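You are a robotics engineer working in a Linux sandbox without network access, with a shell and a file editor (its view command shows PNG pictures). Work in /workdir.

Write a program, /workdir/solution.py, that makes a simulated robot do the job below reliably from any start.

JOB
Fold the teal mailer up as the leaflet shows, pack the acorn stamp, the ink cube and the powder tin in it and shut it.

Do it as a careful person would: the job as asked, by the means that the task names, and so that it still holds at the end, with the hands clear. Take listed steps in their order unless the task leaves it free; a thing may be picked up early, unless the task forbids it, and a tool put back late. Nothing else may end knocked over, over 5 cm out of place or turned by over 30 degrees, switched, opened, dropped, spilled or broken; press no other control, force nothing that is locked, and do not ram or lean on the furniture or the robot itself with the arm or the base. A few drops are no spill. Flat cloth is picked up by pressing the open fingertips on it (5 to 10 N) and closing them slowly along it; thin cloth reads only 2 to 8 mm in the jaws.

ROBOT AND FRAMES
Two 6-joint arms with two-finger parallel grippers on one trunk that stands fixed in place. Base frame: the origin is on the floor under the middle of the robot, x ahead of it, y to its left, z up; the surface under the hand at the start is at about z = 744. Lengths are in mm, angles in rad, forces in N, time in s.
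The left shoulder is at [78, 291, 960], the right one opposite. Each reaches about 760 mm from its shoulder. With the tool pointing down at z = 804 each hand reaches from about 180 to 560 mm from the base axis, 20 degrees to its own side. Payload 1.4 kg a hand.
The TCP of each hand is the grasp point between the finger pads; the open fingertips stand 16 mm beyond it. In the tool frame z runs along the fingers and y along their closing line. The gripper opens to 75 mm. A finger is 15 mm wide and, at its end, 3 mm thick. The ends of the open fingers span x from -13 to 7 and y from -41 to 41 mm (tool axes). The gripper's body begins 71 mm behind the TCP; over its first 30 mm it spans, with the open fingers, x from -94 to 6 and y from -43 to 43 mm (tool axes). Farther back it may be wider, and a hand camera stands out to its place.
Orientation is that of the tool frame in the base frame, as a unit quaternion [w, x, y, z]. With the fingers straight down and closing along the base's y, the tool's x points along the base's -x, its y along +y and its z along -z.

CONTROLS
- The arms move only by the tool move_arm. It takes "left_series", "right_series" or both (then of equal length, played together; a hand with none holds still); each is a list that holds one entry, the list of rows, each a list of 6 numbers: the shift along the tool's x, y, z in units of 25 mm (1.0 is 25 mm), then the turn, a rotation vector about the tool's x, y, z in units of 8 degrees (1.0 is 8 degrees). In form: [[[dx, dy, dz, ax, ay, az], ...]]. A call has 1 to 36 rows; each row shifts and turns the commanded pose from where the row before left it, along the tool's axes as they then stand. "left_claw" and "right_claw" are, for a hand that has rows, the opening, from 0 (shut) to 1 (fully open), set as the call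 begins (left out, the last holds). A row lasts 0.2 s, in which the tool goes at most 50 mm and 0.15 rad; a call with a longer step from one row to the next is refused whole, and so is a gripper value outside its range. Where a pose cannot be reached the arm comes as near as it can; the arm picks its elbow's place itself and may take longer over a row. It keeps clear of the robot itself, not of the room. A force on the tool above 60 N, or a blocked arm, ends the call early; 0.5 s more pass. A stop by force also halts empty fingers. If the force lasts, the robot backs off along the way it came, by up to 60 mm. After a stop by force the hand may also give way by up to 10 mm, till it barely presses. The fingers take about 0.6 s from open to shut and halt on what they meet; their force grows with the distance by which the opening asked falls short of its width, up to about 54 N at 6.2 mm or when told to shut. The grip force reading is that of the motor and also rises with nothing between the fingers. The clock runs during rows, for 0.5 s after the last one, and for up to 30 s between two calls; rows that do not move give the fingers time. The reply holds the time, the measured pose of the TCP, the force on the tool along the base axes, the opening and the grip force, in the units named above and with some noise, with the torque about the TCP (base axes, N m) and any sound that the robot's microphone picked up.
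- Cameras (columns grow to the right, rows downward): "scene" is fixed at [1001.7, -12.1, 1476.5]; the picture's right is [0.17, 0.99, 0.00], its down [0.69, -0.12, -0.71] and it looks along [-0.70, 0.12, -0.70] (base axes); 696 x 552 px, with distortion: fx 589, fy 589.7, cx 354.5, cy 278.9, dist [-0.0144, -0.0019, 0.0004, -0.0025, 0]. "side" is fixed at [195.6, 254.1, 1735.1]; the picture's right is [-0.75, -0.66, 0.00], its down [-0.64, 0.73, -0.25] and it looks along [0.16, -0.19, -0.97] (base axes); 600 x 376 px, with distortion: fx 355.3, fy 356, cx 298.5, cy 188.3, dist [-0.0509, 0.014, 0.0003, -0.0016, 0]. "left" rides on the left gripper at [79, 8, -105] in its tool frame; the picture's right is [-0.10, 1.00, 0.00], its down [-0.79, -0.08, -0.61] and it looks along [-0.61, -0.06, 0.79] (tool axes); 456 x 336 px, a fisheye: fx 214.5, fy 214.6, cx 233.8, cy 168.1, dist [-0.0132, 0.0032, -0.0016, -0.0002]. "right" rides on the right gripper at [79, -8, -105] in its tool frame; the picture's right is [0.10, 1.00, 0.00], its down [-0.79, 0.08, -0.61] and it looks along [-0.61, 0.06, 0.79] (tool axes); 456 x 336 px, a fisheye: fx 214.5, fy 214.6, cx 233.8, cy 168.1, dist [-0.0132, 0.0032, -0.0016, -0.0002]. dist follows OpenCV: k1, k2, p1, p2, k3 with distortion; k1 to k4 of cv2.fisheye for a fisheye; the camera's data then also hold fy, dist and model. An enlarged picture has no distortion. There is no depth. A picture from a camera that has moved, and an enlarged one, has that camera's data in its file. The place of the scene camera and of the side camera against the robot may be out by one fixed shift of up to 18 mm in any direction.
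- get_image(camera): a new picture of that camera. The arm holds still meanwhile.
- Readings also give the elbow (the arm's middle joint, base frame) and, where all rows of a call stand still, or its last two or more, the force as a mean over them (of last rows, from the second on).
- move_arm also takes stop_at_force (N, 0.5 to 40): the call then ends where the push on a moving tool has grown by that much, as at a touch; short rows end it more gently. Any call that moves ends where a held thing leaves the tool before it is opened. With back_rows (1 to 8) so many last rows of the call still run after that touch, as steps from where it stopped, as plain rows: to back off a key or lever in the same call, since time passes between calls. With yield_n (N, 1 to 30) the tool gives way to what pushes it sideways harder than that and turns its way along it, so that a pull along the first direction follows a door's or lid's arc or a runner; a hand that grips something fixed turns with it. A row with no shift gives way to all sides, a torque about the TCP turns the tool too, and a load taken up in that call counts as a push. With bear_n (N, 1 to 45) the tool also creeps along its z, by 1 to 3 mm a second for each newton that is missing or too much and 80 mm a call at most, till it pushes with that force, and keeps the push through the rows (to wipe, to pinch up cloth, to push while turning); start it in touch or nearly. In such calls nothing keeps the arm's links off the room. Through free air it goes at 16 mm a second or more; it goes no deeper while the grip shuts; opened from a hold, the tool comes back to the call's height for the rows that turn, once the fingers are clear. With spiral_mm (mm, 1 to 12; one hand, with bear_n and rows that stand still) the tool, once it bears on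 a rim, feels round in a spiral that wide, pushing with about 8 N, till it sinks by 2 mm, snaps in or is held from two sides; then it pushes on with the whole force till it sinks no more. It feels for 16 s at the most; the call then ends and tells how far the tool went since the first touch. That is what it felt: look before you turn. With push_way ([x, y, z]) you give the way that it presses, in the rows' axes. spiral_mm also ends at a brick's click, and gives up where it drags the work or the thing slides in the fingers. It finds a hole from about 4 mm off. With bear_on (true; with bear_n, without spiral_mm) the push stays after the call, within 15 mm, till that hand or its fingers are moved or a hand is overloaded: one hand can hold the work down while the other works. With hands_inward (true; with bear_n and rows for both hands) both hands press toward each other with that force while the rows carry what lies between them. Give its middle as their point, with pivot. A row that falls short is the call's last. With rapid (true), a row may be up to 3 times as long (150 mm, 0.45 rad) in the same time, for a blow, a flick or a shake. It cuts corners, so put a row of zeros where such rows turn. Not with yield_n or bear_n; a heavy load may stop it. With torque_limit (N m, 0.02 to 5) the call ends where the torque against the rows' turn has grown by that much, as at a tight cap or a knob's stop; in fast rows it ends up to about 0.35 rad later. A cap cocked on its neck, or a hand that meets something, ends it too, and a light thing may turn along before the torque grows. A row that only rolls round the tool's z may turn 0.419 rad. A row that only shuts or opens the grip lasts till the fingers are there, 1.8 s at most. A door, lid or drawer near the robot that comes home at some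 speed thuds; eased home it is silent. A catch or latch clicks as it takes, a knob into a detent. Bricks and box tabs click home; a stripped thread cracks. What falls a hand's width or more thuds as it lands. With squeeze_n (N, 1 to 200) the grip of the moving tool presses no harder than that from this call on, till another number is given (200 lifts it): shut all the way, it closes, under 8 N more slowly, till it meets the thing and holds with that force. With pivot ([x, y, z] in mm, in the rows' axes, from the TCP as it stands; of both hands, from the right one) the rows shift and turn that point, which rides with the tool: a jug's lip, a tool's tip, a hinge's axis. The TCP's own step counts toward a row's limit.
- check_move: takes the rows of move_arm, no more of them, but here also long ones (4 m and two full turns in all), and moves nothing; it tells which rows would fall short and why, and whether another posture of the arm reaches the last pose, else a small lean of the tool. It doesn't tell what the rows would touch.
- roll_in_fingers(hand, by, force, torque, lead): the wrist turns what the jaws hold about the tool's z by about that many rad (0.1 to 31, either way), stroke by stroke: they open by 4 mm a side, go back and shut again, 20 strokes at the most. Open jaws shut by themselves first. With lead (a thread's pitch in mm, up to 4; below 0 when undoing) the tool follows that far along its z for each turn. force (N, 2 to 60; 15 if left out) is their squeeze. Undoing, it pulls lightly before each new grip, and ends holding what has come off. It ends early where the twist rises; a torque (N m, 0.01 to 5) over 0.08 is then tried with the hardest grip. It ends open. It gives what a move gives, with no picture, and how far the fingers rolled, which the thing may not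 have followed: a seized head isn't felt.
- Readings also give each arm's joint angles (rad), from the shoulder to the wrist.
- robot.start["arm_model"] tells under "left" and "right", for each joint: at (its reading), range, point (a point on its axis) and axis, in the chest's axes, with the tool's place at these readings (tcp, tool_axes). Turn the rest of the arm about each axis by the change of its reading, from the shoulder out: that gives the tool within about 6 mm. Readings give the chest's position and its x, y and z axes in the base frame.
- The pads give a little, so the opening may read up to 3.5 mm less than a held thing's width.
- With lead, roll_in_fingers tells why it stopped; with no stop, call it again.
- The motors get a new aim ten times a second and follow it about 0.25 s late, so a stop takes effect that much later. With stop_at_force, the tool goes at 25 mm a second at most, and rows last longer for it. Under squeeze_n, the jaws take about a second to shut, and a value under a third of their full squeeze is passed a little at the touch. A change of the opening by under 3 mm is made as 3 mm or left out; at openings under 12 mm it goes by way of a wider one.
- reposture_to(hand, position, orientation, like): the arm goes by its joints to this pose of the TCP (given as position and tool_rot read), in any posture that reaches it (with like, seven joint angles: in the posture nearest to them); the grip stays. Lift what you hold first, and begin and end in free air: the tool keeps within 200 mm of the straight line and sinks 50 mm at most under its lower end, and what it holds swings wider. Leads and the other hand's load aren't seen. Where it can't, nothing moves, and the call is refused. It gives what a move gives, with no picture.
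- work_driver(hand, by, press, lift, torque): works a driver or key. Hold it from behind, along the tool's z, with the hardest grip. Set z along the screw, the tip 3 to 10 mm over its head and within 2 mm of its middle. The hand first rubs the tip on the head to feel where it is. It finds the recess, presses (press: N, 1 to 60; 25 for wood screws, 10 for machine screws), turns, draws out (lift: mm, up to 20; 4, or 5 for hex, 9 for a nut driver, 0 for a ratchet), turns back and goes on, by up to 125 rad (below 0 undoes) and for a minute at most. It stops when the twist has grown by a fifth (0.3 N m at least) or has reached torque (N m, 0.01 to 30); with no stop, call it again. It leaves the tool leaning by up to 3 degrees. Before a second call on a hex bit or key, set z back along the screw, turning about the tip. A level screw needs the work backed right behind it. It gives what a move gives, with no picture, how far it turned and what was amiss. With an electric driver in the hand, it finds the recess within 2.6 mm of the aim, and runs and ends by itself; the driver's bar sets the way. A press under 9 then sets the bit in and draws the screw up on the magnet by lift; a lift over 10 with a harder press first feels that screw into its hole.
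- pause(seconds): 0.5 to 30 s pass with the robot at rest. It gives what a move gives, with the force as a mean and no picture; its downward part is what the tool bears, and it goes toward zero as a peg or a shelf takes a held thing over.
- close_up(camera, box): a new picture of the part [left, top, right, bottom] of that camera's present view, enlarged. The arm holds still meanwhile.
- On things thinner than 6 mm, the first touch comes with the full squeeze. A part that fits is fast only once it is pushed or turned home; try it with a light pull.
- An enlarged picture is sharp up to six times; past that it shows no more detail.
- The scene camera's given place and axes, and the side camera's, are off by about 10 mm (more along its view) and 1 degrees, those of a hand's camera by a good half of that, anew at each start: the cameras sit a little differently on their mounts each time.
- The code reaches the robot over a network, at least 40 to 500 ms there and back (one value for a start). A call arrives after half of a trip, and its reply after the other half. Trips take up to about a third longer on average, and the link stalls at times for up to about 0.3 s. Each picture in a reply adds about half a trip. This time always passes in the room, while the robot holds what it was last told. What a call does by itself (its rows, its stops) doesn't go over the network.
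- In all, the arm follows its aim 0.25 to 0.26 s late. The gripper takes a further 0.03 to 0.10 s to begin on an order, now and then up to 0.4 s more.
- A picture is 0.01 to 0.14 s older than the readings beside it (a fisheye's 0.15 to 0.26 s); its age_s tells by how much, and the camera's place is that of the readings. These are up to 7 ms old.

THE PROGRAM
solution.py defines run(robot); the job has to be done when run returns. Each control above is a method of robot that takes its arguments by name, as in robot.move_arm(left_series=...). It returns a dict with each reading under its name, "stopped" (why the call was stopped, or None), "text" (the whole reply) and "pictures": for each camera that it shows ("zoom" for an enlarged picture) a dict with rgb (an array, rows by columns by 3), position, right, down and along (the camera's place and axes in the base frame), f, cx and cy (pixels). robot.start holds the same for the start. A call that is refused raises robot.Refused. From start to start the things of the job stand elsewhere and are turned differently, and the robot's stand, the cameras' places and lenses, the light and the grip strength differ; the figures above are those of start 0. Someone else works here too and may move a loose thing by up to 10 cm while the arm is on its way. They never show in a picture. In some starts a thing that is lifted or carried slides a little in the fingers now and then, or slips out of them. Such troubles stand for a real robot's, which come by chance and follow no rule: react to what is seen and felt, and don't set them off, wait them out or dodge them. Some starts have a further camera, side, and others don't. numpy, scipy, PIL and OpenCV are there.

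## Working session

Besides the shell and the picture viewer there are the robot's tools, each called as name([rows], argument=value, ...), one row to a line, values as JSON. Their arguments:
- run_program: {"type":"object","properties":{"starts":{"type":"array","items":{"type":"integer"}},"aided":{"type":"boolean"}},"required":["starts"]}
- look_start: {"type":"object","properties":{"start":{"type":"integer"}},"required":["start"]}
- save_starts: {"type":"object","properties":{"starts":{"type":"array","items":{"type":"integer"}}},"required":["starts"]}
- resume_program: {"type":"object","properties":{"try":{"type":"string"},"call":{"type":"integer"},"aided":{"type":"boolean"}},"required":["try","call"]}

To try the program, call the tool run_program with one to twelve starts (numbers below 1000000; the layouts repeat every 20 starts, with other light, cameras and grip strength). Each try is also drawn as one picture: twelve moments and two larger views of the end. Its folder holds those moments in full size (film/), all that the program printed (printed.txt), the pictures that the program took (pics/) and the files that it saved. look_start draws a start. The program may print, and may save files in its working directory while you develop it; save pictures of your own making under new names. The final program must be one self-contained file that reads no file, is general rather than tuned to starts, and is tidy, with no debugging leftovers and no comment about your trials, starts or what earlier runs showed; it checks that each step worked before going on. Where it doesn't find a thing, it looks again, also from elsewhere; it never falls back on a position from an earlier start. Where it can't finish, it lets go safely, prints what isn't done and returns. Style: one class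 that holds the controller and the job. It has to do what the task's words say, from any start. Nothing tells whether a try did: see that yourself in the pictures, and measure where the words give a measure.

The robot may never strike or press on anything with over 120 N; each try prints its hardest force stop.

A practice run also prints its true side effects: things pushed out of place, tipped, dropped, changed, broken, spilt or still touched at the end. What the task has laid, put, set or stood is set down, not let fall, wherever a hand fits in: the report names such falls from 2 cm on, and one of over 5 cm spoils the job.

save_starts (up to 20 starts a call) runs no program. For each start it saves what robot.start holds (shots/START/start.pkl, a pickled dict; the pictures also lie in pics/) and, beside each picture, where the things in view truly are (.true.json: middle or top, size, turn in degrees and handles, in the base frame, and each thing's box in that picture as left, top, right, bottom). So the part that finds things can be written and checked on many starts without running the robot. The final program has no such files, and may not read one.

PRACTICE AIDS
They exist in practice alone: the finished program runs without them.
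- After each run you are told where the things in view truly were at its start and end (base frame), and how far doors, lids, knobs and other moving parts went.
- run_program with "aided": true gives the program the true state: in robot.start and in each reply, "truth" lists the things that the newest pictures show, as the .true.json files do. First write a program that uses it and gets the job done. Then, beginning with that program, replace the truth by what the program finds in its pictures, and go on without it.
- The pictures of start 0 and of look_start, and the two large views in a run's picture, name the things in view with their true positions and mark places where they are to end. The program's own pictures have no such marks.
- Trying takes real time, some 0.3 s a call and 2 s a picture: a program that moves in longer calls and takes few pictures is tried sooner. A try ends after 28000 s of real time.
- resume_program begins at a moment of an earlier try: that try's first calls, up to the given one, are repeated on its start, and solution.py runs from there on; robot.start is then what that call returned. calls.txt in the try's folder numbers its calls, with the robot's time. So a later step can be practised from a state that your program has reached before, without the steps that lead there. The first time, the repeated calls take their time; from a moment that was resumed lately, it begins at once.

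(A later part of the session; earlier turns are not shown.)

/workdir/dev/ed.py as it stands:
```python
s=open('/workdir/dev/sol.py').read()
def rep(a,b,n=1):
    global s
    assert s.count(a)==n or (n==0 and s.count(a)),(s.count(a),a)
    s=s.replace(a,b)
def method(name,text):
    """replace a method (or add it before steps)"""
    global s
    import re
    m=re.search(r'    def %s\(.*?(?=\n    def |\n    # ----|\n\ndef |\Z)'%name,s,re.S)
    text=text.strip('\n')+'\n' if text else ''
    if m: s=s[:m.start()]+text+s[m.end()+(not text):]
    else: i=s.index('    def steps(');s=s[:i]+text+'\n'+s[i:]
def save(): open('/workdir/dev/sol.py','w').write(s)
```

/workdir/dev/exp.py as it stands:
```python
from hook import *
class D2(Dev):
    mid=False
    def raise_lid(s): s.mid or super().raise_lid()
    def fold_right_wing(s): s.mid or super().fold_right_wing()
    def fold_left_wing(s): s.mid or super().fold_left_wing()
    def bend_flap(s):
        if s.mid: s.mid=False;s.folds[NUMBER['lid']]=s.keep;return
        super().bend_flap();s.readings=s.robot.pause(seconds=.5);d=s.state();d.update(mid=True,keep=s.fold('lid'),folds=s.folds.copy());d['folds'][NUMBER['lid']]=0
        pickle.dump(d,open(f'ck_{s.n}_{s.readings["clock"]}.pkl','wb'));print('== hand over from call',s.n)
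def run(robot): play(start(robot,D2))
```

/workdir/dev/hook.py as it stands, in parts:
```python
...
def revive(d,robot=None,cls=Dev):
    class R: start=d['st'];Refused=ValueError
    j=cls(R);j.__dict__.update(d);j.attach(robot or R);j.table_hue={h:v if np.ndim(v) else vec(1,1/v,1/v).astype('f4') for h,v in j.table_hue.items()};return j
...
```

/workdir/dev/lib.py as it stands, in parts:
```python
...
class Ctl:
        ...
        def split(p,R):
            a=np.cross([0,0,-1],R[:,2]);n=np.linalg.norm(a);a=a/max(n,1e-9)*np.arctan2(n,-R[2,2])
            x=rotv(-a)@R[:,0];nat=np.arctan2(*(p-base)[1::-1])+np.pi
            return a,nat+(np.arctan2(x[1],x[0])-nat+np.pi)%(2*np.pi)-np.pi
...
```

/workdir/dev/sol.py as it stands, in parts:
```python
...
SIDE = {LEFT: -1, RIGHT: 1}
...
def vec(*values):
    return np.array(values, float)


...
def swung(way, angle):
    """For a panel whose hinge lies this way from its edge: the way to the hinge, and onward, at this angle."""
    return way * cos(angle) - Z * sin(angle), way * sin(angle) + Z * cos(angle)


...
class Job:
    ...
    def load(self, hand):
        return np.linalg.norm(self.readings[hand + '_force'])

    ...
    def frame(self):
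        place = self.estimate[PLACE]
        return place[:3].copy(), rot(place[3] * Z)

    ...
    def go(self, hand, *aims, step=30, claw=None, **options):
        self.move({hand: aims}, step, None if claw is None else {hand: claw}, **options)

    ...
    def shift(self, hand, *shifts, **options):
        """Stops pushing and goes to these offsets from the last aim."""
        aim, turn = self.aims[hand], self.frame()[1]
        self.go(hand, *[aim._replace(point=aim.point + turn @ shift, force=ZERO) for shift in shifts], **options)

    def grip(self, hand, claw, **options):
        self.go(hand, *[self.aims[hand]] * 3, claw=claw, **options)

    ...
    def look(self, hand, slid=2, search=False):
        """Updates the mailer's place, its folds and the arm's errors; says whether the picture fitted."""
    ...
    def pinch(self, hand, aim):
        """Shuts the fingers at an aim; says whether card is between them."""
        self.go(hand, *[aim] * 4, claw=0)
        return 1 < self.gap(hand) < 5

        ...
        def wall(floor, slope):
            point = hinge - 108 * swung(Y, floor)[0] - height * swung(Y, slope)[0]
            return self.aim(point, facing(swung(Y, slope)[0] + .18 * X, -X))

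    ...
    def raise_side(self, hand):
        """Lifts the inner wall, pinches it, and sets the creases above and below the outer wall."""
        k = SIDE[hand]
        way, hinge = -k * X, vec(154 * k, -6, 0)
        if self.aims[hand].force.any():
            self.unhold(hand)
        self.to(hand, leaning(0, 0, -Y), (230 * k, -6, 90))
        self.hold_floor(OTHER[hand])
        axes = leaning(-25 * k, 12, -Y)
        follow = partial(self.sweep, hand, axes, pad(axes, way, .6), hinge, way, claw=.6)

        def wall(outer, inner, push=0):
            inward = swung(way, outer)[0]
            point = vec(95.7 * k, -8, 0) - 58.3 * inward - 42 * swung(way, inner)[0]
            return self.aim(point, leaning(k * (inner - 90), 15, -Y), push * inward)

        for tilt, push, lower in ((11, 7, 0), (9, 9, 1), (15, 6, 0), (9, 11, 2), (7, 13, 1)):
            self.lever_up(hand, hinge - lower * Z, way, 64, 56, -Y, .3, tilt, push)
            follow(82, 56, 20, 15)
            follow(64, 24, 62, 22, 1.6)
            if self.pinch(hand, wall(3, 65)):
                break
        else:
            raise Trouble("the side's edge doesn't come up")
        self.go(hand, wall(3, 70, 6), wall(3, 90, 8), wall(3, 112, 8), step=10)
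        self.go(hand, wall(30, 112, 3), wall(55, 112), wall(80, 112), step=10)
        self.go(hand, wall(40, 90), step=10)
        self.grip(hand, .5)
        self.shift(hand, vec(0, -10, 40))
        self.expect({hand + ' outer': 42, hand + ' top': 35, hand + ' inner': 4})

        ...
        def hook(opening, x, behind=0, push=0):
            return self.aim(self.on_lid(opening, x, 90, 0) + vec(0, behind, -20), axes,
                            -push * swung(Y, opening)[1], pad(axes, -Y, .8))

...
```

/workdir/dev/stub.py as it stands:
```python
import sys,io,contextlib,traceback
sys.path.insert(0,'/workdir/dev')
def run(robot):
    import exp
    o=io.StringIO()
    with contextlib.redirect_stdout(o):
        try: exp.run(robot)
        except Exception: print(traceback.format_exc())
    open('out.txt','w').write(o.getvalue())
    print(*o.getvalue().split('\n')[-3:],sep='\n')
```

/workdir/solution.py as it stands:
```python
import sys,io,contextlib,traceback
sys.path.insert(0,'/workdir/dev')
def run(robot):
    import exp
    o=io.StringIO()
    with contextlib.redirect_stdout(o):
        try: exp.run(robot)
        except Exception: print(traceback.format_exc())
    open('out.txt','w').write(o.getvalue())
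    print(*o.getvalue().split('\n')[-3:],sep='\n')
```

```bash
cd /workdir && sed -n '/^== 8/,/^== 9/p' runs/092_start170/out.txt | cut -c1-170 | tail -15; for d in runs/092_* runs/086_*; do echo -n "${d:5} "; for s in 9 10 11 12 13 14; do h=l; [ $s -gt 11 ] && h=r;  echo -n "| $(grep -B1 "^== $s " $d/out.txt | head -1 | grep -o " ${h}wt=[0-9]*\| ${h}iw=[0-9]*" | sort -r| tr -d '\n')"; done; echo; done; sed -n '/^== 8/,/^== 10/p' runs/092_start160/out.txt | cut -c1-170 | tail -19
```

```text
 889 look40 L 0.80  d 0 0 0 0 tip 0 0 0 rbe=90(86)
 890#240 L -229 -7 5 e 0 -1 -1 F 0 -1 2 g22 | 
 892#241 L -213 -4 -1 e 5 2 1 F -9 3 4 g23 | 
 894#242 L -184 -4 50 e 5 2 -1 F -5 -1 3 g22 | lwt=11 liw=52
 896#243 L -193 -5 63 e 0 -2 -1 F 0 1 -2 g22 | lwt=-1 liw=23
 1116#244 L -224 -8 14 e 1 -2 1 F 1 -2 2 g45 | 
 1117#245 L -175 -6 36 e 1 0 0 F -2 -1 -1 g45 | low=7 lwt=10 liw=46
 869#246 L -173 -6 42 e -1 2 1 F 0 4 0 g2 | low=11
 1122#247 L -142 -7 45 e -4 1 3 F -10 -7 2 g2 | low=14 lwt=15 liw=85
 1123#248 L -93 -8 95 e -3 0 -2 F -8 -2 -6 g2 | bw=88 low=82 lbe=89 lwt=2 liw=28
 1124#249 L -139 -6 80 e 1 2 1 F 3 6 -1 g2 | low=48 lbe=85 liw=39
 1125#250 L -140 -8 80 e 0 0 1 F 1 2 -1 g37 | low=38
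 1126#251 L -140 -18 118 e 0 0 -1 F 1 2 -1 g37 | 
   rfe=89 fw=92 rbe=86 bw=88 lfe=88 low=38 l=-28 lbe=84 lwt=2 liw=39 X=352 Y=90 Z=736 yaw=-76
== 9 crease the left side, from call 252
092_start160 |  lwt=35 liw=5|  lwt=77 liw=6|  lwt=84 liw=95|  rwt=36 riw=4|  rwt=79 riw=5|  rwt=90 riw=91
092_start161 |  lwt=27 liw=11|  lwt=68 liw=15|  lwt=84 liw=96|  rwt=32 riw=9|  rwt=74 riw=12|  rwt=85 riw=94
092_start164 |  lwt=29 liw=12|  lwt=73 liw=16|  lwt=94 liw=86|  rwt=41 riw=2|  rwt=78 riw=3|  rwt=85 riw=94
092_start167 |  lwt=34 liw=3|  lwt=77 liw=4|  lwt=82 liw=97|  rwt=44 riw=2|  rwt=75 riw=4|  rwt=95 riw=86
092_start169 |  lwt=39 liw=12|  lwt=74 liw=16|  lwt=94 liw=86|  rwt=16 riw=42|  rwt=16 riw=71|  rwt=78 riw=101
092_start170 |  lwt=2 liw=39|  lwt=3 liw=81| | | | 
092_start174 |  lwt=27 liw=14|  lwt=69 liw=19|  lwt=85 liw=94|  rwt=36 riw=3|  rwt=55 riw=4|  rwt=83 riw=96
092_start175 |  lwt=33 liw=11|  lwt=74 liw=15|  lwt=90 liw=90|  rwt=35 riw=4|  rwt=76 riw=6|  rwt=94 riw=86
086_start141 |  lwt=34|  lwt=75|  lwt=81 liw=99|  rwt=35 riw=2|  rwt=70 riw=4|  rwt=82 riw=97
086_start144 |  lwt=31 liw=4|  lwt=71 liw=4|  lwt=81 liw=99|  rwt=29 riw=5|  rwt=50 riw=7|  rwt=80 riw=99
086_start147 |  lwt=39 liw=2|  lwt=79 liw=4|  lwt=94 liw=86|  rwt=46 riw=3|  rwt=75 riw=4|  rwt=84 riw=95
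086_start148 |  lwt=33 liw=3|  lwt=77 liw=5|  lwt=84 liw=95|  rwt=37|  rwt=64|  rwt=83 riw=96
086_start149 |  lwt=31 liw=11|  lwt=76 liw=15|  lwt=94 liw=86|  rwt=41 riw=4|  rwt=78 riw=5|  rwt=95 riw=86
086_start150 | | | | | | 
086_start155 |  lwt=46 liw=3|  lwt=81 liw=5|  lwt=94 liw=86|  rwt=45 riw=11|  rwt=74 riw=12|  rwt=95 riw=86
086_start156 |  lwt=36|  lwt=72|  lwt=82 liw=97|  rwt=32 riw=2|  rwt=66 riw=4|  rwt=82 riw=98
 1116#219 L -225 -7 12 e 0 -1 -1 F 1 -1 2 g45 | 
 1117#220 L -177 -6 37 e -1 0 1 F -4 2 0 g45 | low=7 lwt=36 liw=16
 869#221 L -171 -10 41 e 1 -2 0 F 1 1 0 g2 | low=12
 1122#222 L -137 -9 44 e 1 -1 2 F -9 -3 1 g2 | lwt=92 liw=10
 1123#223 L -87 -9 92 e 3 -1 -4 F -3 -3 -11 g2 | bw=87 low=88 lbe=89 lwt=19 liw=3
 1124#224 L -137 -9 78 e 3 -1 -1 F 2 7 -2 g2 | low=49 lbe=84 lwt=35 liw=5
 1125#225 L -140 -9 79 e 0 -1 -1 F 0 1 0 g37 | low=42
 1126#226 L -142 -18 120 e -2 0 0 F 0 3 -1 g37 | 
   fw=91 bw=87 rfe=88 rbe=86 low=42 lfe=88 lbe=83 lwt=35 l=-29 liw=5 X=374 Y=185 Z=746 yaw=-76
== 9 crease the left side, from call 227
 1137#228 L -190 -9 61 e 0 -1 1 F -1 0 1 g0 | 
 1138#229 L -129 -14 14 e 3 -6 -2 F -3 -2 2 g0 | low=0 lfe=96 lbe=95 lwt=149 liw=11
 1139#230 L -162 -9 74 e -2 -1 -1 F 1 2 0 g0 | low=26 lfe=88 lbe=83 lwt=77 liw=7
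 1141#231 L -183 -7 12 e -3 1 0 F 1 -2 2 g0 | 
 1143#232 L -99 -9 45 e -3 -1 -1 F -5 2 -3 g0 | low=90 lfe=90 lbe=90
 1144#233 L -138 -9 22 e -2 -1 -1 F 2 0 1 g0 | low=45 lfe=88 lbe=83
 1145#234 L -190 -10 29 e 0 -2 -1 F 3 -2 1 g0 | 
   fw=91 bw=86 rfe=88 rbe=86 low=45 lfe=88 lbe=83 lwt=77 l=-29 liw=6 X=374 Y=186 Z=746 yaw=-76
== 10 roll the left side, from call 235
```

```bash
cd /workdir; sed -n 1,200p dev/sim.py | grep -n -i -E 'TK|stiff|rest|yield|plast|KS|environ' | cut -c1-330
```

```text
22:PAN=panels();MU=os.environ.get('MU','.45');TK=float(os.environ.get('TK',1))
27:        par,o,ax,L,polys=PAN[n];s=f'<body name="p{n}"'+(f' pos="{S([x,y,z+.1])}" euler="0 0 {yaw}"><freejoint/>' if par is None else f'><joint name="{n}" pos="{S([*o,0])}" axis="{S([*ax,0],1)}" armature="3e-4" damping="{L*4e-5}" frictionloss="{TK*L*.135e-3}" solreffriction=".004 1" solimpfriction=".99 .99 .001" stiffness="1" 
44:            for i in range(4): W+=f'<geom name="{c}{"pad" if i==0 else "fin"}{"+-"[k<0]}#{i}" {mesh(A,[(xx,k*yy,l[0]) for l in lv[i:i+2] for xx in(l[1],6.7) for yy in l[2:]])} {cc} friction="{os.environ.get("MUF",1 if i==0 else .7)}" condim="4"/>'
59:        s.st=dict(rest=np.zeros(16),anchor=np.zeros(16),E=np.full(16,9.),P={h:s.A[h].fk(s.A[h].at) for h in H},q={h:s.A[h].at for h in H},g={h:1. for h in H},gc={h:1. for h in H},lock={h:0 for h in H})
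73:            a=np.degrees(d.qpos[s.qa]);up=.5*(a-9)>np.maximum(t['rest'],0);t['anchor'][up]=.5*(a[up]-9)
74:            r=np.where(up,t['anchor'],np.minimum(t['rest'],t['anchor']+np.where(t['anchor']>5,.25,.5)*(a-t['anchor']+9+.25*t['anchor'])));t['rest']=r=np.where(r<0,np.maximum(r,np.minimum(0,a-t['E'])),r)
76:            t['E']=np.maximum(t['E'],np.abs(a-r));m.qpos_spring[s.qa]=np.radians(r);m.jnt_stiffness[s.jid]=TK*1.35e-3*s.L/np.radians(t['E'])*(.8+.2*np.sqrt(t['E']/30))
80:                if t['lock'][h]: m.qpos_spring[s.qa[ii]]=np.radians([90,82,98]);m.jnt_stiffness[s.jid[ii]]=5
153:    import hook;mod=importlib.import_module(a.m);D=os.environ.get('D','/workdir/runs/0_sim');os.makedirs(D,exist_ok=True);os.chdir(D)
```

```bash
cd /workdir/dev && cat s; sed -n 145,175p sim.py | cut -c1-260; sed -n 52,58p sim.py | cut -c1-300; sed -n '/def hold_floor/,/def unhold/p' sol.py; ls /tmp/0_sim_keep | tr '\n' ' '
```

```text
#!/bin/bash
cd /workdir/dev; OMP_NUM_THREADS=1 python sim.py "$@" 2>&1 | cut -c1-${W:-170}
        return im
    def shot(s,tag='',views=((-60,25),),**k):
        for v in views: s.nshot+=1;cv2.imwrite(f'/workdir/runs/0_sim/s{s.nshot:03d}_{tag}.png',s.draw(*v,**k))
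    def dump(s): return dict(st=s.st,qpos=s.d.qpos.copy(),time=s.d.time)
    def load(s,k): s.st=k['st'];s.d.qpos[:]=k['qpos'];s.d.time=k['time'];s.tick({})
if __name__=='__main__':
    import argparse,importlib
    a=argparse.ArgumentParser();a.add_argument('-p',default='374,121,-84');a.add_argument('-f',type=int,default=0);a.add_argument('-t',type=int);a.add_argument('-m',default='hook');a=a.parse_args()
    import hook;mod=importlib.import_module(a.m);D=os.environ.get('D','/workdir/runs/0_sim');os.makedirs(D,exist_ok=True);os.chdir(D)
    for f in glob.glob('s*'): os.remove(f)
    r=Sim(*map(float,a.p.split(',')));t0=time.time()
    if a.f: k,d=pickle.load(open(f'k_{a.p}_{a.f-1}.pkl','rb'));r.load(k);r.start=r.rep();j=hook.revive(d,r,mod.Dev)
    else: j=hook.start(r,mod.Dev)
    hook.play(j,a.t,lambda i:pickle.dump((r.dump(),j.state()),open(f'k_{a.p}_{i}.pkl','wb')))
    print('real',round(time.time()-t0))
class Sim:
    Refused=ValueError
    def __init__(s,x,y,yaw,z=737,start=14,verbose=True):
        st=pickle.load(open(f'/workdir/shots/{start}/start.pkl','rb'));s.A={h:Arm(st['arm_model'][h],np.array(st['chest position'])) for h in H};s.verbose=verbose;s.z=z
        s.items=[dict(name='acorn stamp',centre=[485,-214],size=[50,38,20],yaw=34),dict(name='ink cube',centre=[522,-275],size=[36,36,18],yaw=20),dict(name='powder tin',centre=[549,-341],size=[43,43,18],yaw=0)]
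        s.m=m=build(s.A,x,y,yaw,z,s.items);m.dof_armature[:6]=[.2]*3+[1e-3]*3;s.d=d=mujoco.MjData(m);mujoco.mj_setConst(m,d);s.N=list(PAN)[1:]
        s.jid=np.array([m.joint(n).id for n in s.N]);s.qa=m.jnt_qposadr[s.jid];s.L=np.array([PAN[n][3] for n in s.N])
    def hold_floor(self, hand):
        k = SIDE[hand]
        if not self.aims[hand].force.any():
            self.hold(hand, 25 * k, 0, vec(-2 * k, 0, -36), leaning(-35 * k, 8, k * X))

    def pinch(self, hand, aim):
        """Shuts the fingers at an aim; says whether card is between them."""
        self.go(hand, *[aim] * 4, claw=0)
        return 1 < self.gap(hand) < 5

    def unhold(self, hand, height=85):
k_251,174,-63_0.pkl k_251,174,-63_1.pkl k_273,65,-84_0.pkl k_273,65,-84_1.pkl k_280,188,-61_0.pkl k_280,188,-61_1.pkl k_280,188,-61_2.pkl k_283,190,-61_0.pkl k_283,190,-61_1.pkl k_283,190,-61_2.pkl k_290,110,-84_0.pkl k_290,110,-84_1.pkl k_290,190,-64_0.pkl k_290,190,-64_1.pkl k_290,190,-64_2.pkl k_290,190,-64_3.pkl k_290,190,-64_4.pkl k_290,200,-56_0.pkl k_290,200,-56_1.pkl k_290,200,-56_2.pkl k_290,200,-56_3.pkl k_290,200,-56_4.pkl k_290,200,-60_0.pkl k_290,200,-60_1.pkl k_290,200,-60_2.pkl k_295,200,-62_0.pkl k_295,200,-62_1.pkl k_295,200,-62_2.pkl k_295,200,-62_3.pkl k_325,130,-76_0.pkl k_325,130,-76_1.pkl k_325,130,-76_2.pkl k_374,121,-84_0.pkl k_374,121,-84_1.pkl k_374,121,-84_10.pkl k_374,121,-84_11.pkl k_374,121,-84_12.pkl k_374,121,-84_13.pkl k_374,121,-84_14.pkl k_374,121,-84_15.pkl k_374,121,-84_16.pkl k_374,121,-84_17.pkl k_374,121,-84_18.pkl k_374,121,-84_19.pkl k_374,121,-84_2.pkl k_374,121,-84_20.pkl k_374,121,-84_21.pkl k_374,121,-84_22.pkl k_374,121,-84_3.pkl k_374,121,-84_4.pkl k_374,121,-84_5.pkl k_374,121,-84_6.pkl k_374,121,-84_7.pkl k_374,121,-84_8.pkl k_374,121,-84_9.pkl k_380,130,-84_0.pkl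 k_380,130,-84_1.pkl k_380,130,-84_2.pkl k_380,215,-84_0.pkl k_380,215,-84_1.pkl k_380,215,-84_10.pkl k_380,215,-84_11.pkl k_380,215,-84_12.pkl k_380,215,-84_2.pkl k_380,215,-84_3.pkl k_380,215,-84_4.pkl k_380,215,-84_5.pkl k_380,215,-84_6.pkl k_380,215,-84_7.pkl k_380,215,-84_8.pkl k_380,215,-84_9.pkl k_403,112,-121_0.pkl k_403,112,-121_1.pkl k_403,112,-121_10.pkl k_403,112,-121_11.pkl k_403,112,-121_12.pkl k_403,112,-121_13.pkl k_403,112,-121_14.pkl k_403,112,-121_15.pkl k_403,112,-121_16.pkl k_403,112,-121_17.pkl k_403,112,-121_18.pkl k_403,112,-121_19.pkl k_403,112,-121_2.pkl k_403,112,-121_20.pkl k_403,112,-121_21.pkl k_403,112,-121_22.pkl k_403,112,-121_3.pkl k_403,112,-121_4.pkl k_403,112,-121_5.pkl k_403,112,-121_6.pkl k_403,112,-121_7.pkl k_403,112,-121_8.pkl k_403,112,-121_9.pkl k_409,196,-127_0.pkl k_409,196,-127_1.pkl k_414,271,-37_0.pkl k_414,271,-37_1.pkl k_440,200,-90_0.pkl k_440,200,-90_1.pkl k_445,170,-88_0.pkl k_445,170,-88_1.pkl k_445,170,-88_2.pkl k_445,220,-80_0.pkl k_445,220,-80_1.pkl k_445,220,-80_2.pkl k_450,170,-88_0.pkl k_450,170,-88_1.pkl k_450,170,-88_2.pkl k_460,170,-88_0.pkl k_460,170,-88_1.pkl k_460,170,-88_2.pkl k_460,170,-88_3.pkl k_501,138,-60_0.pkl k_501,138,-60_1.pkl 
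```

```bash
cd /workdir/dev && cat > t_side.py <<'E'
"""replica: one side (raise, crease, roll) with a weaker inner crease and position errors. C=[(inner strength, dx, dz)]"""
import sys,os,pickle,io,contextlib
os.environ['OMP_NUM_THREADS']='1'
import numpy as np,sim,hook,sol
from multiprocessing import Pool
def one(c):
    h,ki,dx,dz=c;h=sol.HANDS[h]
    r=sim.Sim(374,121,-84);r.shot=lambda *a,**k:0;r.L=r.L.astype(float);r.L[r.N.index([n for n in r.N if n.startswith(h[0]) and 'i' in n[1:2]+''.join(w[0] for w in n.split()[1:2])][0])]*=ki
    k,d=pickle.load(open(f'/tmp/0_sim_keep/k_374,121,-84_{7 if h=="left" else 10}.pkl','rb'));r.load(k);r.start=r.rep();j=hook.revive(d,r)
    o=io.StringIO();res='';log=[];pinch=j.pinch
    def p(*a): j.estimate[sol.PLACE][:3]+=j.frame()[1]@(dx*sol.SIDE[h],0,dz);return pinch(*a)
    j.pinch=p
    with contextlib.redirect_stdout(o):
        try:
            for f in (j.raise_side,j.crease_side,j.roll_side):
                try: f(h)
                finally: log.append('/'.join('%d'%j.truth[h+n]['now'] for n in(' outer wall',' wall top',' inner wall')))
                j.look(h)
        except sol.Trouble as e: res=str(e)
    return f'{c} '+'  '.join(log)+' '+res+('\n'+o.getvalue() if 'v' in sys.argv else '')
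if __name__=='__main__':
    with Pool(2) as p:
        for l in p.imap(one,eval(os.environ['C'])): print(l,flush=True)
E
C='[(0,1,0,0),(0,.9,0,0),(0,.8,0,0),(0,.7,0,0)]' python t_side.py
python - <<'E'
import sys
sys.path.insert(0,'/workdir/dev')
from ed import *
rep('''"""Lifts the inner wall, pinches it, and sets the creases above and below the outer wall."""''','''"""Lifts the inner wall, clamps it and the wall's top, and sets the creases above and below the outer wall."""''',1)
rep("def wall(outer, inner, push=0):","def wall(outer, inner, radius=0, push=0):",1)
rep("- 42 * swung(way, inner)[0]","- radius * swung(way, inner)[0]",1)
rep("self.pinch(hand, wall(3, 65))","self.pinch(hand, wall(3, 65, 42))",1)
rep("""        self.go(hand, wall(3, 70, 6), wall(3, 90, 8), wall(3, 112, 8), step=10)
        self.go(hand, wall(30, 112, 3), wall(55, 112), wall(80, 112), step=10)
        self.go(hand, wall(40, 90), step=10)
        self.grip(hand, .5)
        self.shift(hand, vec(0, -10, 40))
""","""        self.go(hand, wall(25, 60, 42), wall(45, 55, 42), step=10)
        self.grip(hand, .1)
        self.go(hand, wall(45, 55), step=8)
        self.grip(hand, 0)
        self.go(hand, wall(27, 70), wall(8, 90, 0, 4), wall(8, 115, 0, 4), step=8)
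        self.go(hand, wall(30, 115), wall(55, 115), wall(80, 115), step=8)
        self.go(hand, wall(60, 100), wall(42, 90), step=8)
        self.grip(hand, .5)
        self.shift(hand, vec(0, -21, 80))
""",1)
save()
E
C='[(0,1,0,0),(0,.9,0,0),(0,.8,0,0),(0,.7,0,0)]' python t_side.py; C='[(0,.7,0,0)]' python t_side.py v | cut -c1-170 | head -24
```

```text
(0, 1, 0, 0) 38/28/17  44/58/19  89/81/98 
(0, 0.9, 0, 0) 38/28/17  44/59/19  89/81/98 
(0, 0.8, 0, 0) 37/28/17  44/59/19  89/81/98 
(0, 0.7, 0, 0) 38/28/17  44/58/20  89/81/98 
(0, 1, 0, 0) 0/14/74 force
(0, 0.9, 0, 0) 0/14/74 force
(0, 0.8, 0, 0) 0/14/74 force
(0, 0.7, 0, 0) 0/14/74 force
(0, 0.7, 0, 0) 0/14/74 force
 1104 L -230 -7 90 e 0 -1 0 F -2 2 0 g0 |  {Rpad+/floor:11 Rpad-/floor:25}
 892 L -216 -5 -1 e 2 1 0 F -8 1 2 g23 |  {Lpad+/table:6 Lpad+/liw:7}
 894 L -189 -5 50 e 0 1 -2 F -6 1 1 g23 | lwt=14 liw=44
 896 L -196 -4 62 e 1 1 -1 F 1 0 -1 g22 | lwt=3 liw=17
 1117 L -182 -4 35 e -6 2 -1 F -6 1 1 g45 | fw=82 low=3 lwt=13 liw=43 {Lpad+/liw:4}
 869 L -173 -4 42 e -1 4 0 F 0 1 0 g4 | low=10 {Lpad+/liw:34 Lpad-/liw:34 Lfin+/liw:3 Lfin-/liw:3}
 1122 L -162 -4 72 e -1 4 -4 F 6 2 -8 g2 | low=44 lwt=1 liw=11 Y=132
 1123 L -163 -6 74 e -2 2 -2 F 0 1 -2 g8 | low=35 lwt=6 liw=25
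 1124 L -164 -6 35 e -27 2 -6 F -19 -4 20 g9 | low=0 lwt=13 liw=68
 1125 L -172 -5 29 e -35 3 -12 F -17 -2 14 g3 | lwt=9 liw=57 Y=129 {Lfin+/liw:14 Lfin-/liw:7}
  STOP 144 force
 1126 L -159 -4 33 e -6 4 25 F 0 0 2 g4 | lwt=14 liw=74 {Lfin+/liw:34 Lfin-/liw:22 !FORCE}
```

```bash
cd /workdir/dev && python - <<'E'
import sys,re
sys.path.insert(0,'/workdir/dev')
from ed import *
rep("""        self.go(hand, wall(25, 60, 42), wall(45, 55, 42), step=10)
        self.grip(hand, .1)
        self.go(hand, wall(45, 55), step=8)
        self.grip(hand, 0)
        self.go(hand, wall(27, 70), wall(8, 90, 0, 4), wall(8, 115, 0, 4), step=8)
        self.go(hand, wall(30, 115), wall(55, 115), wall(80, 115), step=8)
        self.go(hand, wall(60, 100), wall(42, 90), step=8)
""","""        self.go(hand, *[wall(outer, inner, 42) for outer, inner in ((30, 66), (55, 70), (80, 80), (60, 62), (42, 50))], step=12)
        self.grip(hand, .45)
        self.go(hand, wall(40, 50), step=10)
        self.grip(hand, 0)
        self.go(hand, wall(24, 70), wall(9, 90, 0, 4), wall(9, 115, 0, 4), step=8)
        self.go(hand, wall(36, 92), step=8)
""",1)
save()
s=open('t_side.py').read()
s=re.sub(r"r\.L\[r\.N\.index\(.*\)\]\*=ki","r.L[r.N.index(h+' inner wall')]*=ki",s);open('t_side.py','w').write(s)
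E
C='[(0,1,0,0),(0,.7,0,0),(1,1,0,0),(1,.7,0,0),(0,.7,3,3),(0,.7,-3,-3),(0,1,-5,-3),(0,.85,4,4)]' python t_side.py; C='[(0,.7,0,0)]' python t_side.py v | cut -c1-170 | sed -n 7,24p
```

```text
(0, 1, 0, 0) 31/50/18  44/61/18  89/81/98 
(0, 0.7, 0, 0) 31/48/23  44/50/35  89/81/97 
(1, 1, 0, 0) 32/48/18  43/61/18  89/82/98 
(1, 0.7, 0, 0) 31/48/23  43/51/36  89/82/98 
(0, 0.7, 3, 3) 32/44/23  44/46/39  89/74/105 the tabs didn't click
(0, 0.7, -3, -3) 28/49/22  44/51/35  89/81/98 
(0, 1, -5, -3) 28/49/18  43/61/18  89/81/98 
(0, 0.85, 4, 4) 32/43/23  44/55/25  89/81/98 
 869 L -174 -5 41 e -2 3 -1 F -1 1 0 g4 | low=8 liw=52 {Lpad+/liw:33 Lpad-/liw:32}
 1122 L -168 -4 69 e -2 4 -2 F 3 0 -2 g4 | low=41 lwt=-2 liw=12 Y=132 {lfe/low:1 lbe/low:1}
 1123 L -166 -8 71 e 0 0 0 F 1 0 0 g34 | low=32 lwt=0 liw=23
 1125 L -141 -8 39 e 0 0 2 F -4 -1 4 g4 | low=43 lwt=6 liw=1 {Lpad-/low:30 Lpad+/lwt:20 Lpad-/lwt:7 Lpad+/liw:13 Lfin+/liw:9 Lpad-/liw:4 Lfin-/liw:4 Lfin-/liwtab:0 Lpad+/
 1126 L -155 -8 12 e -1 0 3 F -6 -2 9 g4 | bw=78 low=10 lwt=101 liw=5 {Lpad-/low:79 Lpad-/lwt:40}
 1127 L -147 -8 34 e -4 0 0 F 1 5 0 g4 | low=33 lwt=59 liw=1
 1128 L -143 -8 34 e -1 0 0 F 0 0 0 g38 | lwt=48 liw=23
 1141 L -134 -9 15 e -2 -1 -1 F -5 0 7 g2 | lfe=90 lbe=90 low=2 lwt=98 liw=71 {Lpad+/liw:9 Lpad-/liw:3 lbe/liw:3 lbe/liwtab:3 lfe/liwtab:1}
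 1142 L -160 -7 75 e 0 1 0 F 2 1 -1 g0 | lfe=85 lbe=83 low=30 lwt=51 liw=36
 1146 L -99 -9 43 e -4 -1 -3 F -8 0 0 g0 | lfe=90 lbe=90 low=90 {Lpad-/low:2 Lpad+/low:5 lfe/low:0 lbe/low:0 lbe/lwt:1}
 1147 L -136 -8 23 e 0 0 0 F 2 -1 1 g0 | lfe=85 lbe=83 low=44
 1161 L -129 -7 28 e -1 -2 0 F -4 0 0 g56 | low=68 lwt=57 liw=40 {Lpad-/liw:1}
 1161 L -114 -5 37 e -1 0 0 F -4 2 0 g54 | low=66 lwt=59 liw=42 {Lpad+/low:1}
 1161 L -110 -5 37 e -5 0 -2 F -5 1 1 g53 | low=71 {lbe/low:0}
 1161 L -106 -5 38 e -8 0 -2 F -7 1 3 g53 | lbe=85 low=77 lwt=57 {lfe/low:0}
 1161 L -101 -4 35 e -3 1 0 F -4 0 0 g49 | lfe=88 lbe=87 low=83 lwt=66 liw=49
 1161 L -99 -4 31 e -1 1 1 F -4 -2 4 g42 | low=86 lwt=70 liw=59 {lbe/liw:5}
 1161 L -98 -4 30 e 0 1 2 F -3 -2 6 g32 | lbe=89 low=88 lwt=74 liw=70 {lfe/liw:1 lbe/lwt:2}
```

```bash
cd /workdir/dev && cp sol.py /tmp/sol_new.py && cp sol_92.py sol.py && C='[(0,.85,0,0),(0,.7,0,0)]' python t_side.py; cp /tmp/sol_new.py sol.py; grep -h '^== 8\|^== 11' ../runs/092_start1{70,69}/out.txt; sed -i 's/def run(robot): play(start(robot,D2))/def run(robot): play(start(robot,D2),LAST)\nLAST=13/' exp.py
```

```text
(0, 0.85, 0, 0) 39/7/36  44/9/68  43/25/72 the tabs didn't click
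(0, 0.7, 0, 0) 39/0/43  44/0/83  41/22/84 the tabs didn't click
== 8 raise the left side, from call 225
== 8 raise the left side, from call 279
== 11 raise the right side, from call 321
```

resume_program(try="092_start170", call=225, aided=true)

```text
start 170: the program ran to its end; ended at 669 s after 125 calls; force stops 1, the hardest at 60 N; side effects: so mailer is still touched; picture: runs/093_start170/film.png
truly, at the start (base frame, mm): teal mailer middle [282.0, 106.0, 736.0], turned -75.0 degrees; acorn stamp middle [470.0, -327.0, 752.0], turned -150.0 degrees; teal mailer inside top [286.0, 107.0, 737.0], turned -75.0 degrees; ink cube middle [437.0, -263.0, 751.0], turned -164.0 degrees; powder tin middle [414.0, -194.0, 750.0], turned -146.0 degrees; teal mailer right outer wall middle [314.0, -14.0, 736.0], turned to -0.0 degrees (shut 90.0, open 0.0); teal mailer right front ear middle [233.0, -27.0, 736.0], turned to -0.0 degrees (shut 90.0, open 0.0); teal mailer right wall top middle [322.0, -46.0, 736.0], turned to 0.0 degrees (shut 90.0, open 0.0); teal mailer front wall middle [202.0, 85.0, 736.0], turned to 0.0 degrees (shut 90.0, open 0.0); teal mailer right inner wall middle [330.0, -76.0, 736.0], turned to 0.0 degrees (shut 90.0, open 0.0); teal mailer right back ear middle [391.0, 15.0, 736.0], turned to 0.0 degrees (shut 90.0, open 0.0); teal mailer back wall middle [363.0, 128.0, 736.0], turned to -0.0 degrees (shut 90.0, open 0.0); teal mailer right lid wing middle [469.0, 46.0, 736.0], turned to 0.0 degrees (shut 90.0, open 0.0); teal mailer left front ear middle [174.0, 198.0, 736.0], turned to -0.0 degrees (shut 90.0, open 0.0); teal mailer left outer wall middle [250.0, 227.0, 736.0], turned to -0.0 degrees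 (shut 90.0, open 0.0); teal mailer lid middle [441.0, 148.0, 736.0], turned to -0.0 degrees (shut 90.0, open 0.0)
truly, at the end (base frame, mm): teal mailer middle [350.0, 93.0, 736.0], turned -78.0 degrees; acorn stamp middle [470.0, -327.0, 752.0], turned -150.0 degrees; teal mailer inside top [354.0, 94.0, 737.0], turned -78.0 degrees; ink cube middle [437.0, -263.0, 751.0], turned -164.0 degrees; powder tin middle [414.0, -194.0, 750.0], turned -146.0 degrees; teal mailer left inner wall middle [331.0, 181.0, 765.0], turned to 90.4 degrees (shut 90.0, open 0.0); teal mailer front wall middle [297.0, 82.0, 765.0], turned to 89.6 degrees (shut 90.0, open 0.0); teal mailer back wall middle [403.0, 104.0, 765.0], turned to 89.3 degrees (shut 90.0, open 0.0); teal mailer left outer wall middle [330.0, 187.0, 765.0], turned to 89.5 degrees (shut 90.0, open 0.0); teal mailer left front ear middle [301.0, 178.0, 764.0], turned to 89.5 degrees (shut 90.0, open 0.0); teal mailer left back ear middle [360.0, 190.0, 764.0], turned to 89.5 degrees (shut 90.0, open 0.0); teal mailer left wall top middle [330.0, 184.0, 794.0], turned to 89.8 degrees (shut 90.0, open 0.0); teal mailer right inner wall middle [368.0, 6.0, 765.0], turned to 87.6 degrees (shut 90.0, open 0.0); teal mailer lid middle [429.0, 110.0, 839.0], turned to -29.4 degrees (shut 90.0, open 0.0); teal mailer right wall top middle [369.0, 3.0, 794.0], turned to 92.9 degrees (shut 90.0, open 0.0); teal mailer right front ear middle [339.0, -4.0, 764.0], turned to 89.5 degrees (shut 90.0, open 0.0)
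truly, parts that move: teal mailer right outer wall turns from 90 (shut) to 0 (open) degrees: -0 at the start, -0 to 90.4 on the way, 89.6 at the end; teal mailer right front ear turns from 90 (shut) to 0 (open) degrees: -0 at the start, -77 to 170 on the way, 89.5 at the end; teal mailer right wall top turns from 90 (shut) to 0 (open) degrees: 0 at the start, 0 to 152 on the way, 92.9 at the end; teal mailer front wall turns from 90 (shut) to 0 (open) degrees: 0 at the start, 0 to 160.9 on the way, 89.6 at the end; teal mailer right inner wall turns from 90 (shut) to 0 (open) degrees: 0 at the start, -1.8 to 106.5 on the way, 87.6 at the end; teal mailer right back ear turns from 90 (shut) to 0 (open) degrees: 0 at the start, -73.4 to 168.3 on the way, 89.5 at the end; teal mailer back wall turns from 90 (shut) to 0 (open) degrees: -0 at the start, -0.1 to 159.6 on the way, 89.3 at the end; teal mailer right lid wing turns from 90 (shut) to 0 (open) degrees: 0 at the start, 0 to 0.3 on the way, 0.1 at the end
   row=90 rfe=90 rwt=93 fw=90 riw=88 rbe=90 bw=89 lfe=90 low=90 l=-29 lbe=90 lwt=90 liw=90 X=350 Y=93 Z=736 yaw=-78
OK to 13 call 350 clock 668.5
```

```bash
cd /workdir && grep -E '^ (869|112[0-9]|114[12])#|^   [a-z]|^==|heard|STOP' runs/093_start170/out.txt | cut -c1-150
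```

```text
== 8 raise the left side, from call 225
 869#236 L -172 -9 41 e -1 -1 0 F 0 1 -2 g0 | 
 869#246 L -172 -5 43 e -1 3 1 F 1 4 0 g2 | low=13
 1122#247 L -167 0 71 e -1 8 -1 F 10 1 -9 g2 | bw=88 low=44 lwt=-2 liw=7 Y=93 yaw=-78
 1123#248 L -166 0 70 e 0 8 -1 F 1 1 -1 g34 | low=32 lwt=1 liw=16
 1124#249 L -141 -8 38 e -1 0 1 F 0 -2 1 g34 | 
 1125#250 L -142 -7 38 e -2 1 0 F -2 -1 2 g2 | low=42 lwt=6 liw=3
 1126#251 L -154 -7 11 e -1 1 2 F -5 -2 7 g2 | low=10 lwt=103
 1127#252 L -147 -7 34 e -4 1 0 F 1 6 0 g2 | low=33 lwt=57
 1128#253 L -146 -7 34 e -3 1 0 F -1 0 -1 g37 | low=31 lwt=52 liw=10
 1129#254 L -143 -29 114 e 0 0 0 F 0 0 -2 g37 | 
   rfe=89 fw=92 rbe=87 bw=88 lfe=88 low=31 l=-28 lbe=83 lwt=52 liw=10 X=353 Y=93 Z=736 yaw=-78
== 9 crease the left side, from call 255
 1141#257 L -127 -9 17 e 5 -1 1 F -3 0 4 g0 | bw=90 lfe=103 low=6 lbe=103 lwt=136 liw=28
 1142#258 L -160 -7 75 e 0 1 0 F 1 2 -1 g0 | fw=90 bw=88 lfe=88 low=28 lbe=83 lwt=70 liw=16
   rfe=89 fw=90 rbe=87 bw=87 lfe=88 low=45 l=-28 lbe=83 lwt=70 liw=16 X=354 Y=93 Z=736 yaw=-78
== 10 roll the left side, from call 263
  STOP 278 stopped in row 1 (left hand): the held thing left the tool; the commanded pose is now the measured one
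   heard: click, click
   rfe=89 fw=90 rbe=87 bw=88 lfe=90 low=90 l=-28 lbe=90 lwt=90 liw=90 X=354 Y=93 Z=736 yaw=-77
== 11 raise the right side, from call 288
 869#305 R 170 -5 42 e -1 3 1 F 0 3 0 g2 | row=11 rwt=41 riw=13
 1122#306 R 166 -1 69 e 0 7 -2 F -7 6 -8 g2 | row=44 rwt=8 riw=-2 X=356 Y=88
  STOP 307 stopped in row 1 (left hand): the force on the tool passed its limit at 60 N (the readings are from after the stop); the commanded pose is 
 1123#310 R 166 -7 70 e 0 1 -1 F -1 0 -1 g34 | row=31 rwt=15 riw=1 X=353 Y=91
 1124#311 R 140 -8 39 e -1 0 1 F -1 -1 0 g34 | 
 1125#312 R 141 -8 38 e 0 0 0 F 0 -1 1 g2 | row=41 rwt=11 riw=-2
 1126#313 R 149 -9 15 e -4 -1 6 F 0 6 10 g3 | row=14 rwt=90 riw=13
 1127#314 R 144 -8 34 e 1 0 0 F -2 7 -1 g2 | row=32 rwt=58 riw=2
 1128#315 R 143 -8 34 e 0 0 0 F 0 1 0 g37 | rwt=46
 1129#316 R 140 -28 113 e -2 1 -1 F 1 0 -2 g37 | 
   row=32 rfe=89 rwt=46 fw=90 riw=2 rbe=87 bw=88 lfe=90 low=90 l=-28 lbe=90 lwt=90 liw=90 X=352 Y=91 Z=736 yaw=-77
== 12 crease the right side, from call 317
 1141#319 R 130 -11 12 e -2 -3 -4 F 5 0 4 g0 | row=0 rfe=97 rwt=152 riw=8 rbe=96
 1142#320 R 160 -8 73 e 0 0 -2 F -1 3 0 g0 | row=22 rfe=89 rwt=79 riw=3
   row=44 rfe=89 rwt=78 fw=90 riw=3 rbe=87 bw=89 lfe=90 low=90 l=-28 lbe=90 lwt=90 liw=90 X=352 Y=91 Z=736 yaw=-77
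== 13 roll the right side, from call 325
  STOP 340 stopped in row 1 (right hand): the held thing left the tool; the commanded pose is now the measured one
   heard: click, click
   row=90 rfe=90 rwt=93 fw=90 riw=88 rbe=90 bw=89 lfe=90 low=90 l=-29 lbe=90 lwt=90 liw=90 X=350 Y=93 Z=736 yaw=-78
```

```bash
cd /workdir/dev && python - <<'E'
import sys,re
sys.path.insert(0,'/workdir/dev')
from ed import *
rep("""        self.go(hand, *[wall(outer, inner, 42) for outer, inner in ((30, 66), (55, 70), (80, 80), (60, 62), (42, 50))], step=12)
        self.grip(hand, .45)
        self.go(hand, wall(40, 50), step=10)
""","""        self.go(hand, *[wall(outer, 58 + .6 * outer, 40) for outer in (30, 55, 80, 58, 35)], step=12)
        self.grip(hand, .45)
        self.go(hand, wall(38, 52, 40), wall(40, 50), step=10)
""",1)
save()
E
sed -n '/def raise_side/,/def crease_side/p' sol.py | tail -22
C='[(0,1,0,0),(0,.7,0,0),(1,1,0,0),(1,.7,0,0),(0,.8,3,3),(0,.7,-3,-3)]' python t_side.py; sed -i 's/^LAST=13/LAST=None/' exp.py; cp sol.py sol_94.py; cmp stub.py ../solution.py
```

```text
            point = vec(95.7 * k, -8, 0) - 58.3 * inward - radius * swung(way, inner)[0]
            return self.aim(point, leaning(k * (inner - 90), 15, -Y), push * inward)

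        for tilt, push, lower in ((11, 7, 0), (9, 9, 1), (15, 6, 0), (9, 11, 2), (7, 13, 1)):
            self.lever_up(hand, hinge - lower * Z, way, 64, 56, -Y, .3, tilt, push)
            follow(82, 56, 20, 15)
            follow(64, 24, 62, 22, 1.6)
            if self.pinch(hand, wall(3, 65, 42)):
                break
        else:
            raise Trouble("the side's edge doesn't come up")
        self.go(hand, *[wall(outer, 58 + .6 * outer, 40) for outer in (30, 55, 80, 58, 35)], step=12)
        self.grip(hand, .45)
        self.go(hand, wall(38, 52, 40), wall(40, 50), step=10)
        self.grip(hand, 0)
        self.go(hand, wall(24, 70), wall(9, 90, 0, 4), wall(9, 115, 0, 4), step=8)
        self.go(hand, wall(36, 92), step=8)
        self.grip(hand, .5)
        self.shift(hand, vec(0, -21, 80))
        self.expect({hand + ' outer': 42, hand + ' top': 35, hand + ' inner': 4})

    def crease_side(self, hand):
(0, 1, 0, 0) 32/45/18  44/60/18  89/81/98 
(0, 0.7, 0, 0) 32/46/22  44/49/36  89/76/102 the tabs didn't click
(1, 1, 0, 0) 32/44/19  43/60/18  89/82/98 
(1, 0.7, 0, 0) 32/43/23  43/46/39  89/74/104 the tabs didn't click
(0, 0.8, 3, 3) 34/43/22  44/54/26  89/81/97 
(0, 0.7, -3, -3) 28/49/22  44/51/35  89/81/98 
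```

```bash
cd /workdir && ls && ls dev && cat dev/final && cat dev/devmode && cat solution.py && wc dev/sol.py && ls runs | tail -n 12
```

```text
dev
pics
runs
shots
solution.py
start0
v
__pycache__
a_cal.py
a_cal2.py
col.py
devmode
dry.py
e1.py
ed.py
exp.py
exp_full.py
feas.py
final
final_84.py
fit2.py
fitcol.py
hook.py
job.py
job_E.py
job_old1.py
job_old2.py
job_old3.py
kin.py
l
lib.py
maxf.py
mm.py
mont.py
o
reach.py
rect.py
relook.py
rg.py
s
showlog.py
sim.py
sol.py
sol_60.py
sol_65.py
sol_69.py
sol_71.py
sol_73.py
sol_75.py
sol_80.py
sol_82.py
sol_86.py
sol_92.py
sol_94.py
stiff.py
stub.py
t_block.py
t_bp.py
t_cal.py
t_corner.py
t_f.py
t_fin.py
t_h.py
t_it.py
t_it2.py
t_k.py
t_k2.py
t_needle.py
t_off.py
t_reach.py
t_sh.py
t_side.py
t_sv.py
t_tuck.py
t_w.py
t_x.py
top.py
vis.py
#!/bin/bash
grep -v 'self.debug = ' /workdir/dev/sol.py > /workdir/solution.py
#!/bin/bash
cp /workdir/dev/stub.py /workdir/solution.py
import sys,io,contextlib,traceback
sys.path.insert(0,'/workdir/dev')
def run(robot):
    import exp
    o=io.StringIO()
    with contextlib.redirect_stdout(o):
        try: exp.run(robot)
        except Exception: print(traceback.format_exc())
    open('out.txt','w').write(o.getvalue())
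    print(*o.getvalue().split('\n')[-3:],sep='\n')
 1643 10749 86936 dev/sol.py
090_start141
091_start150
092_start160
092_start161
092_start164
092_start167
092_start169
092_start170
092_start174
092_start175
093_start170
0_sim
```

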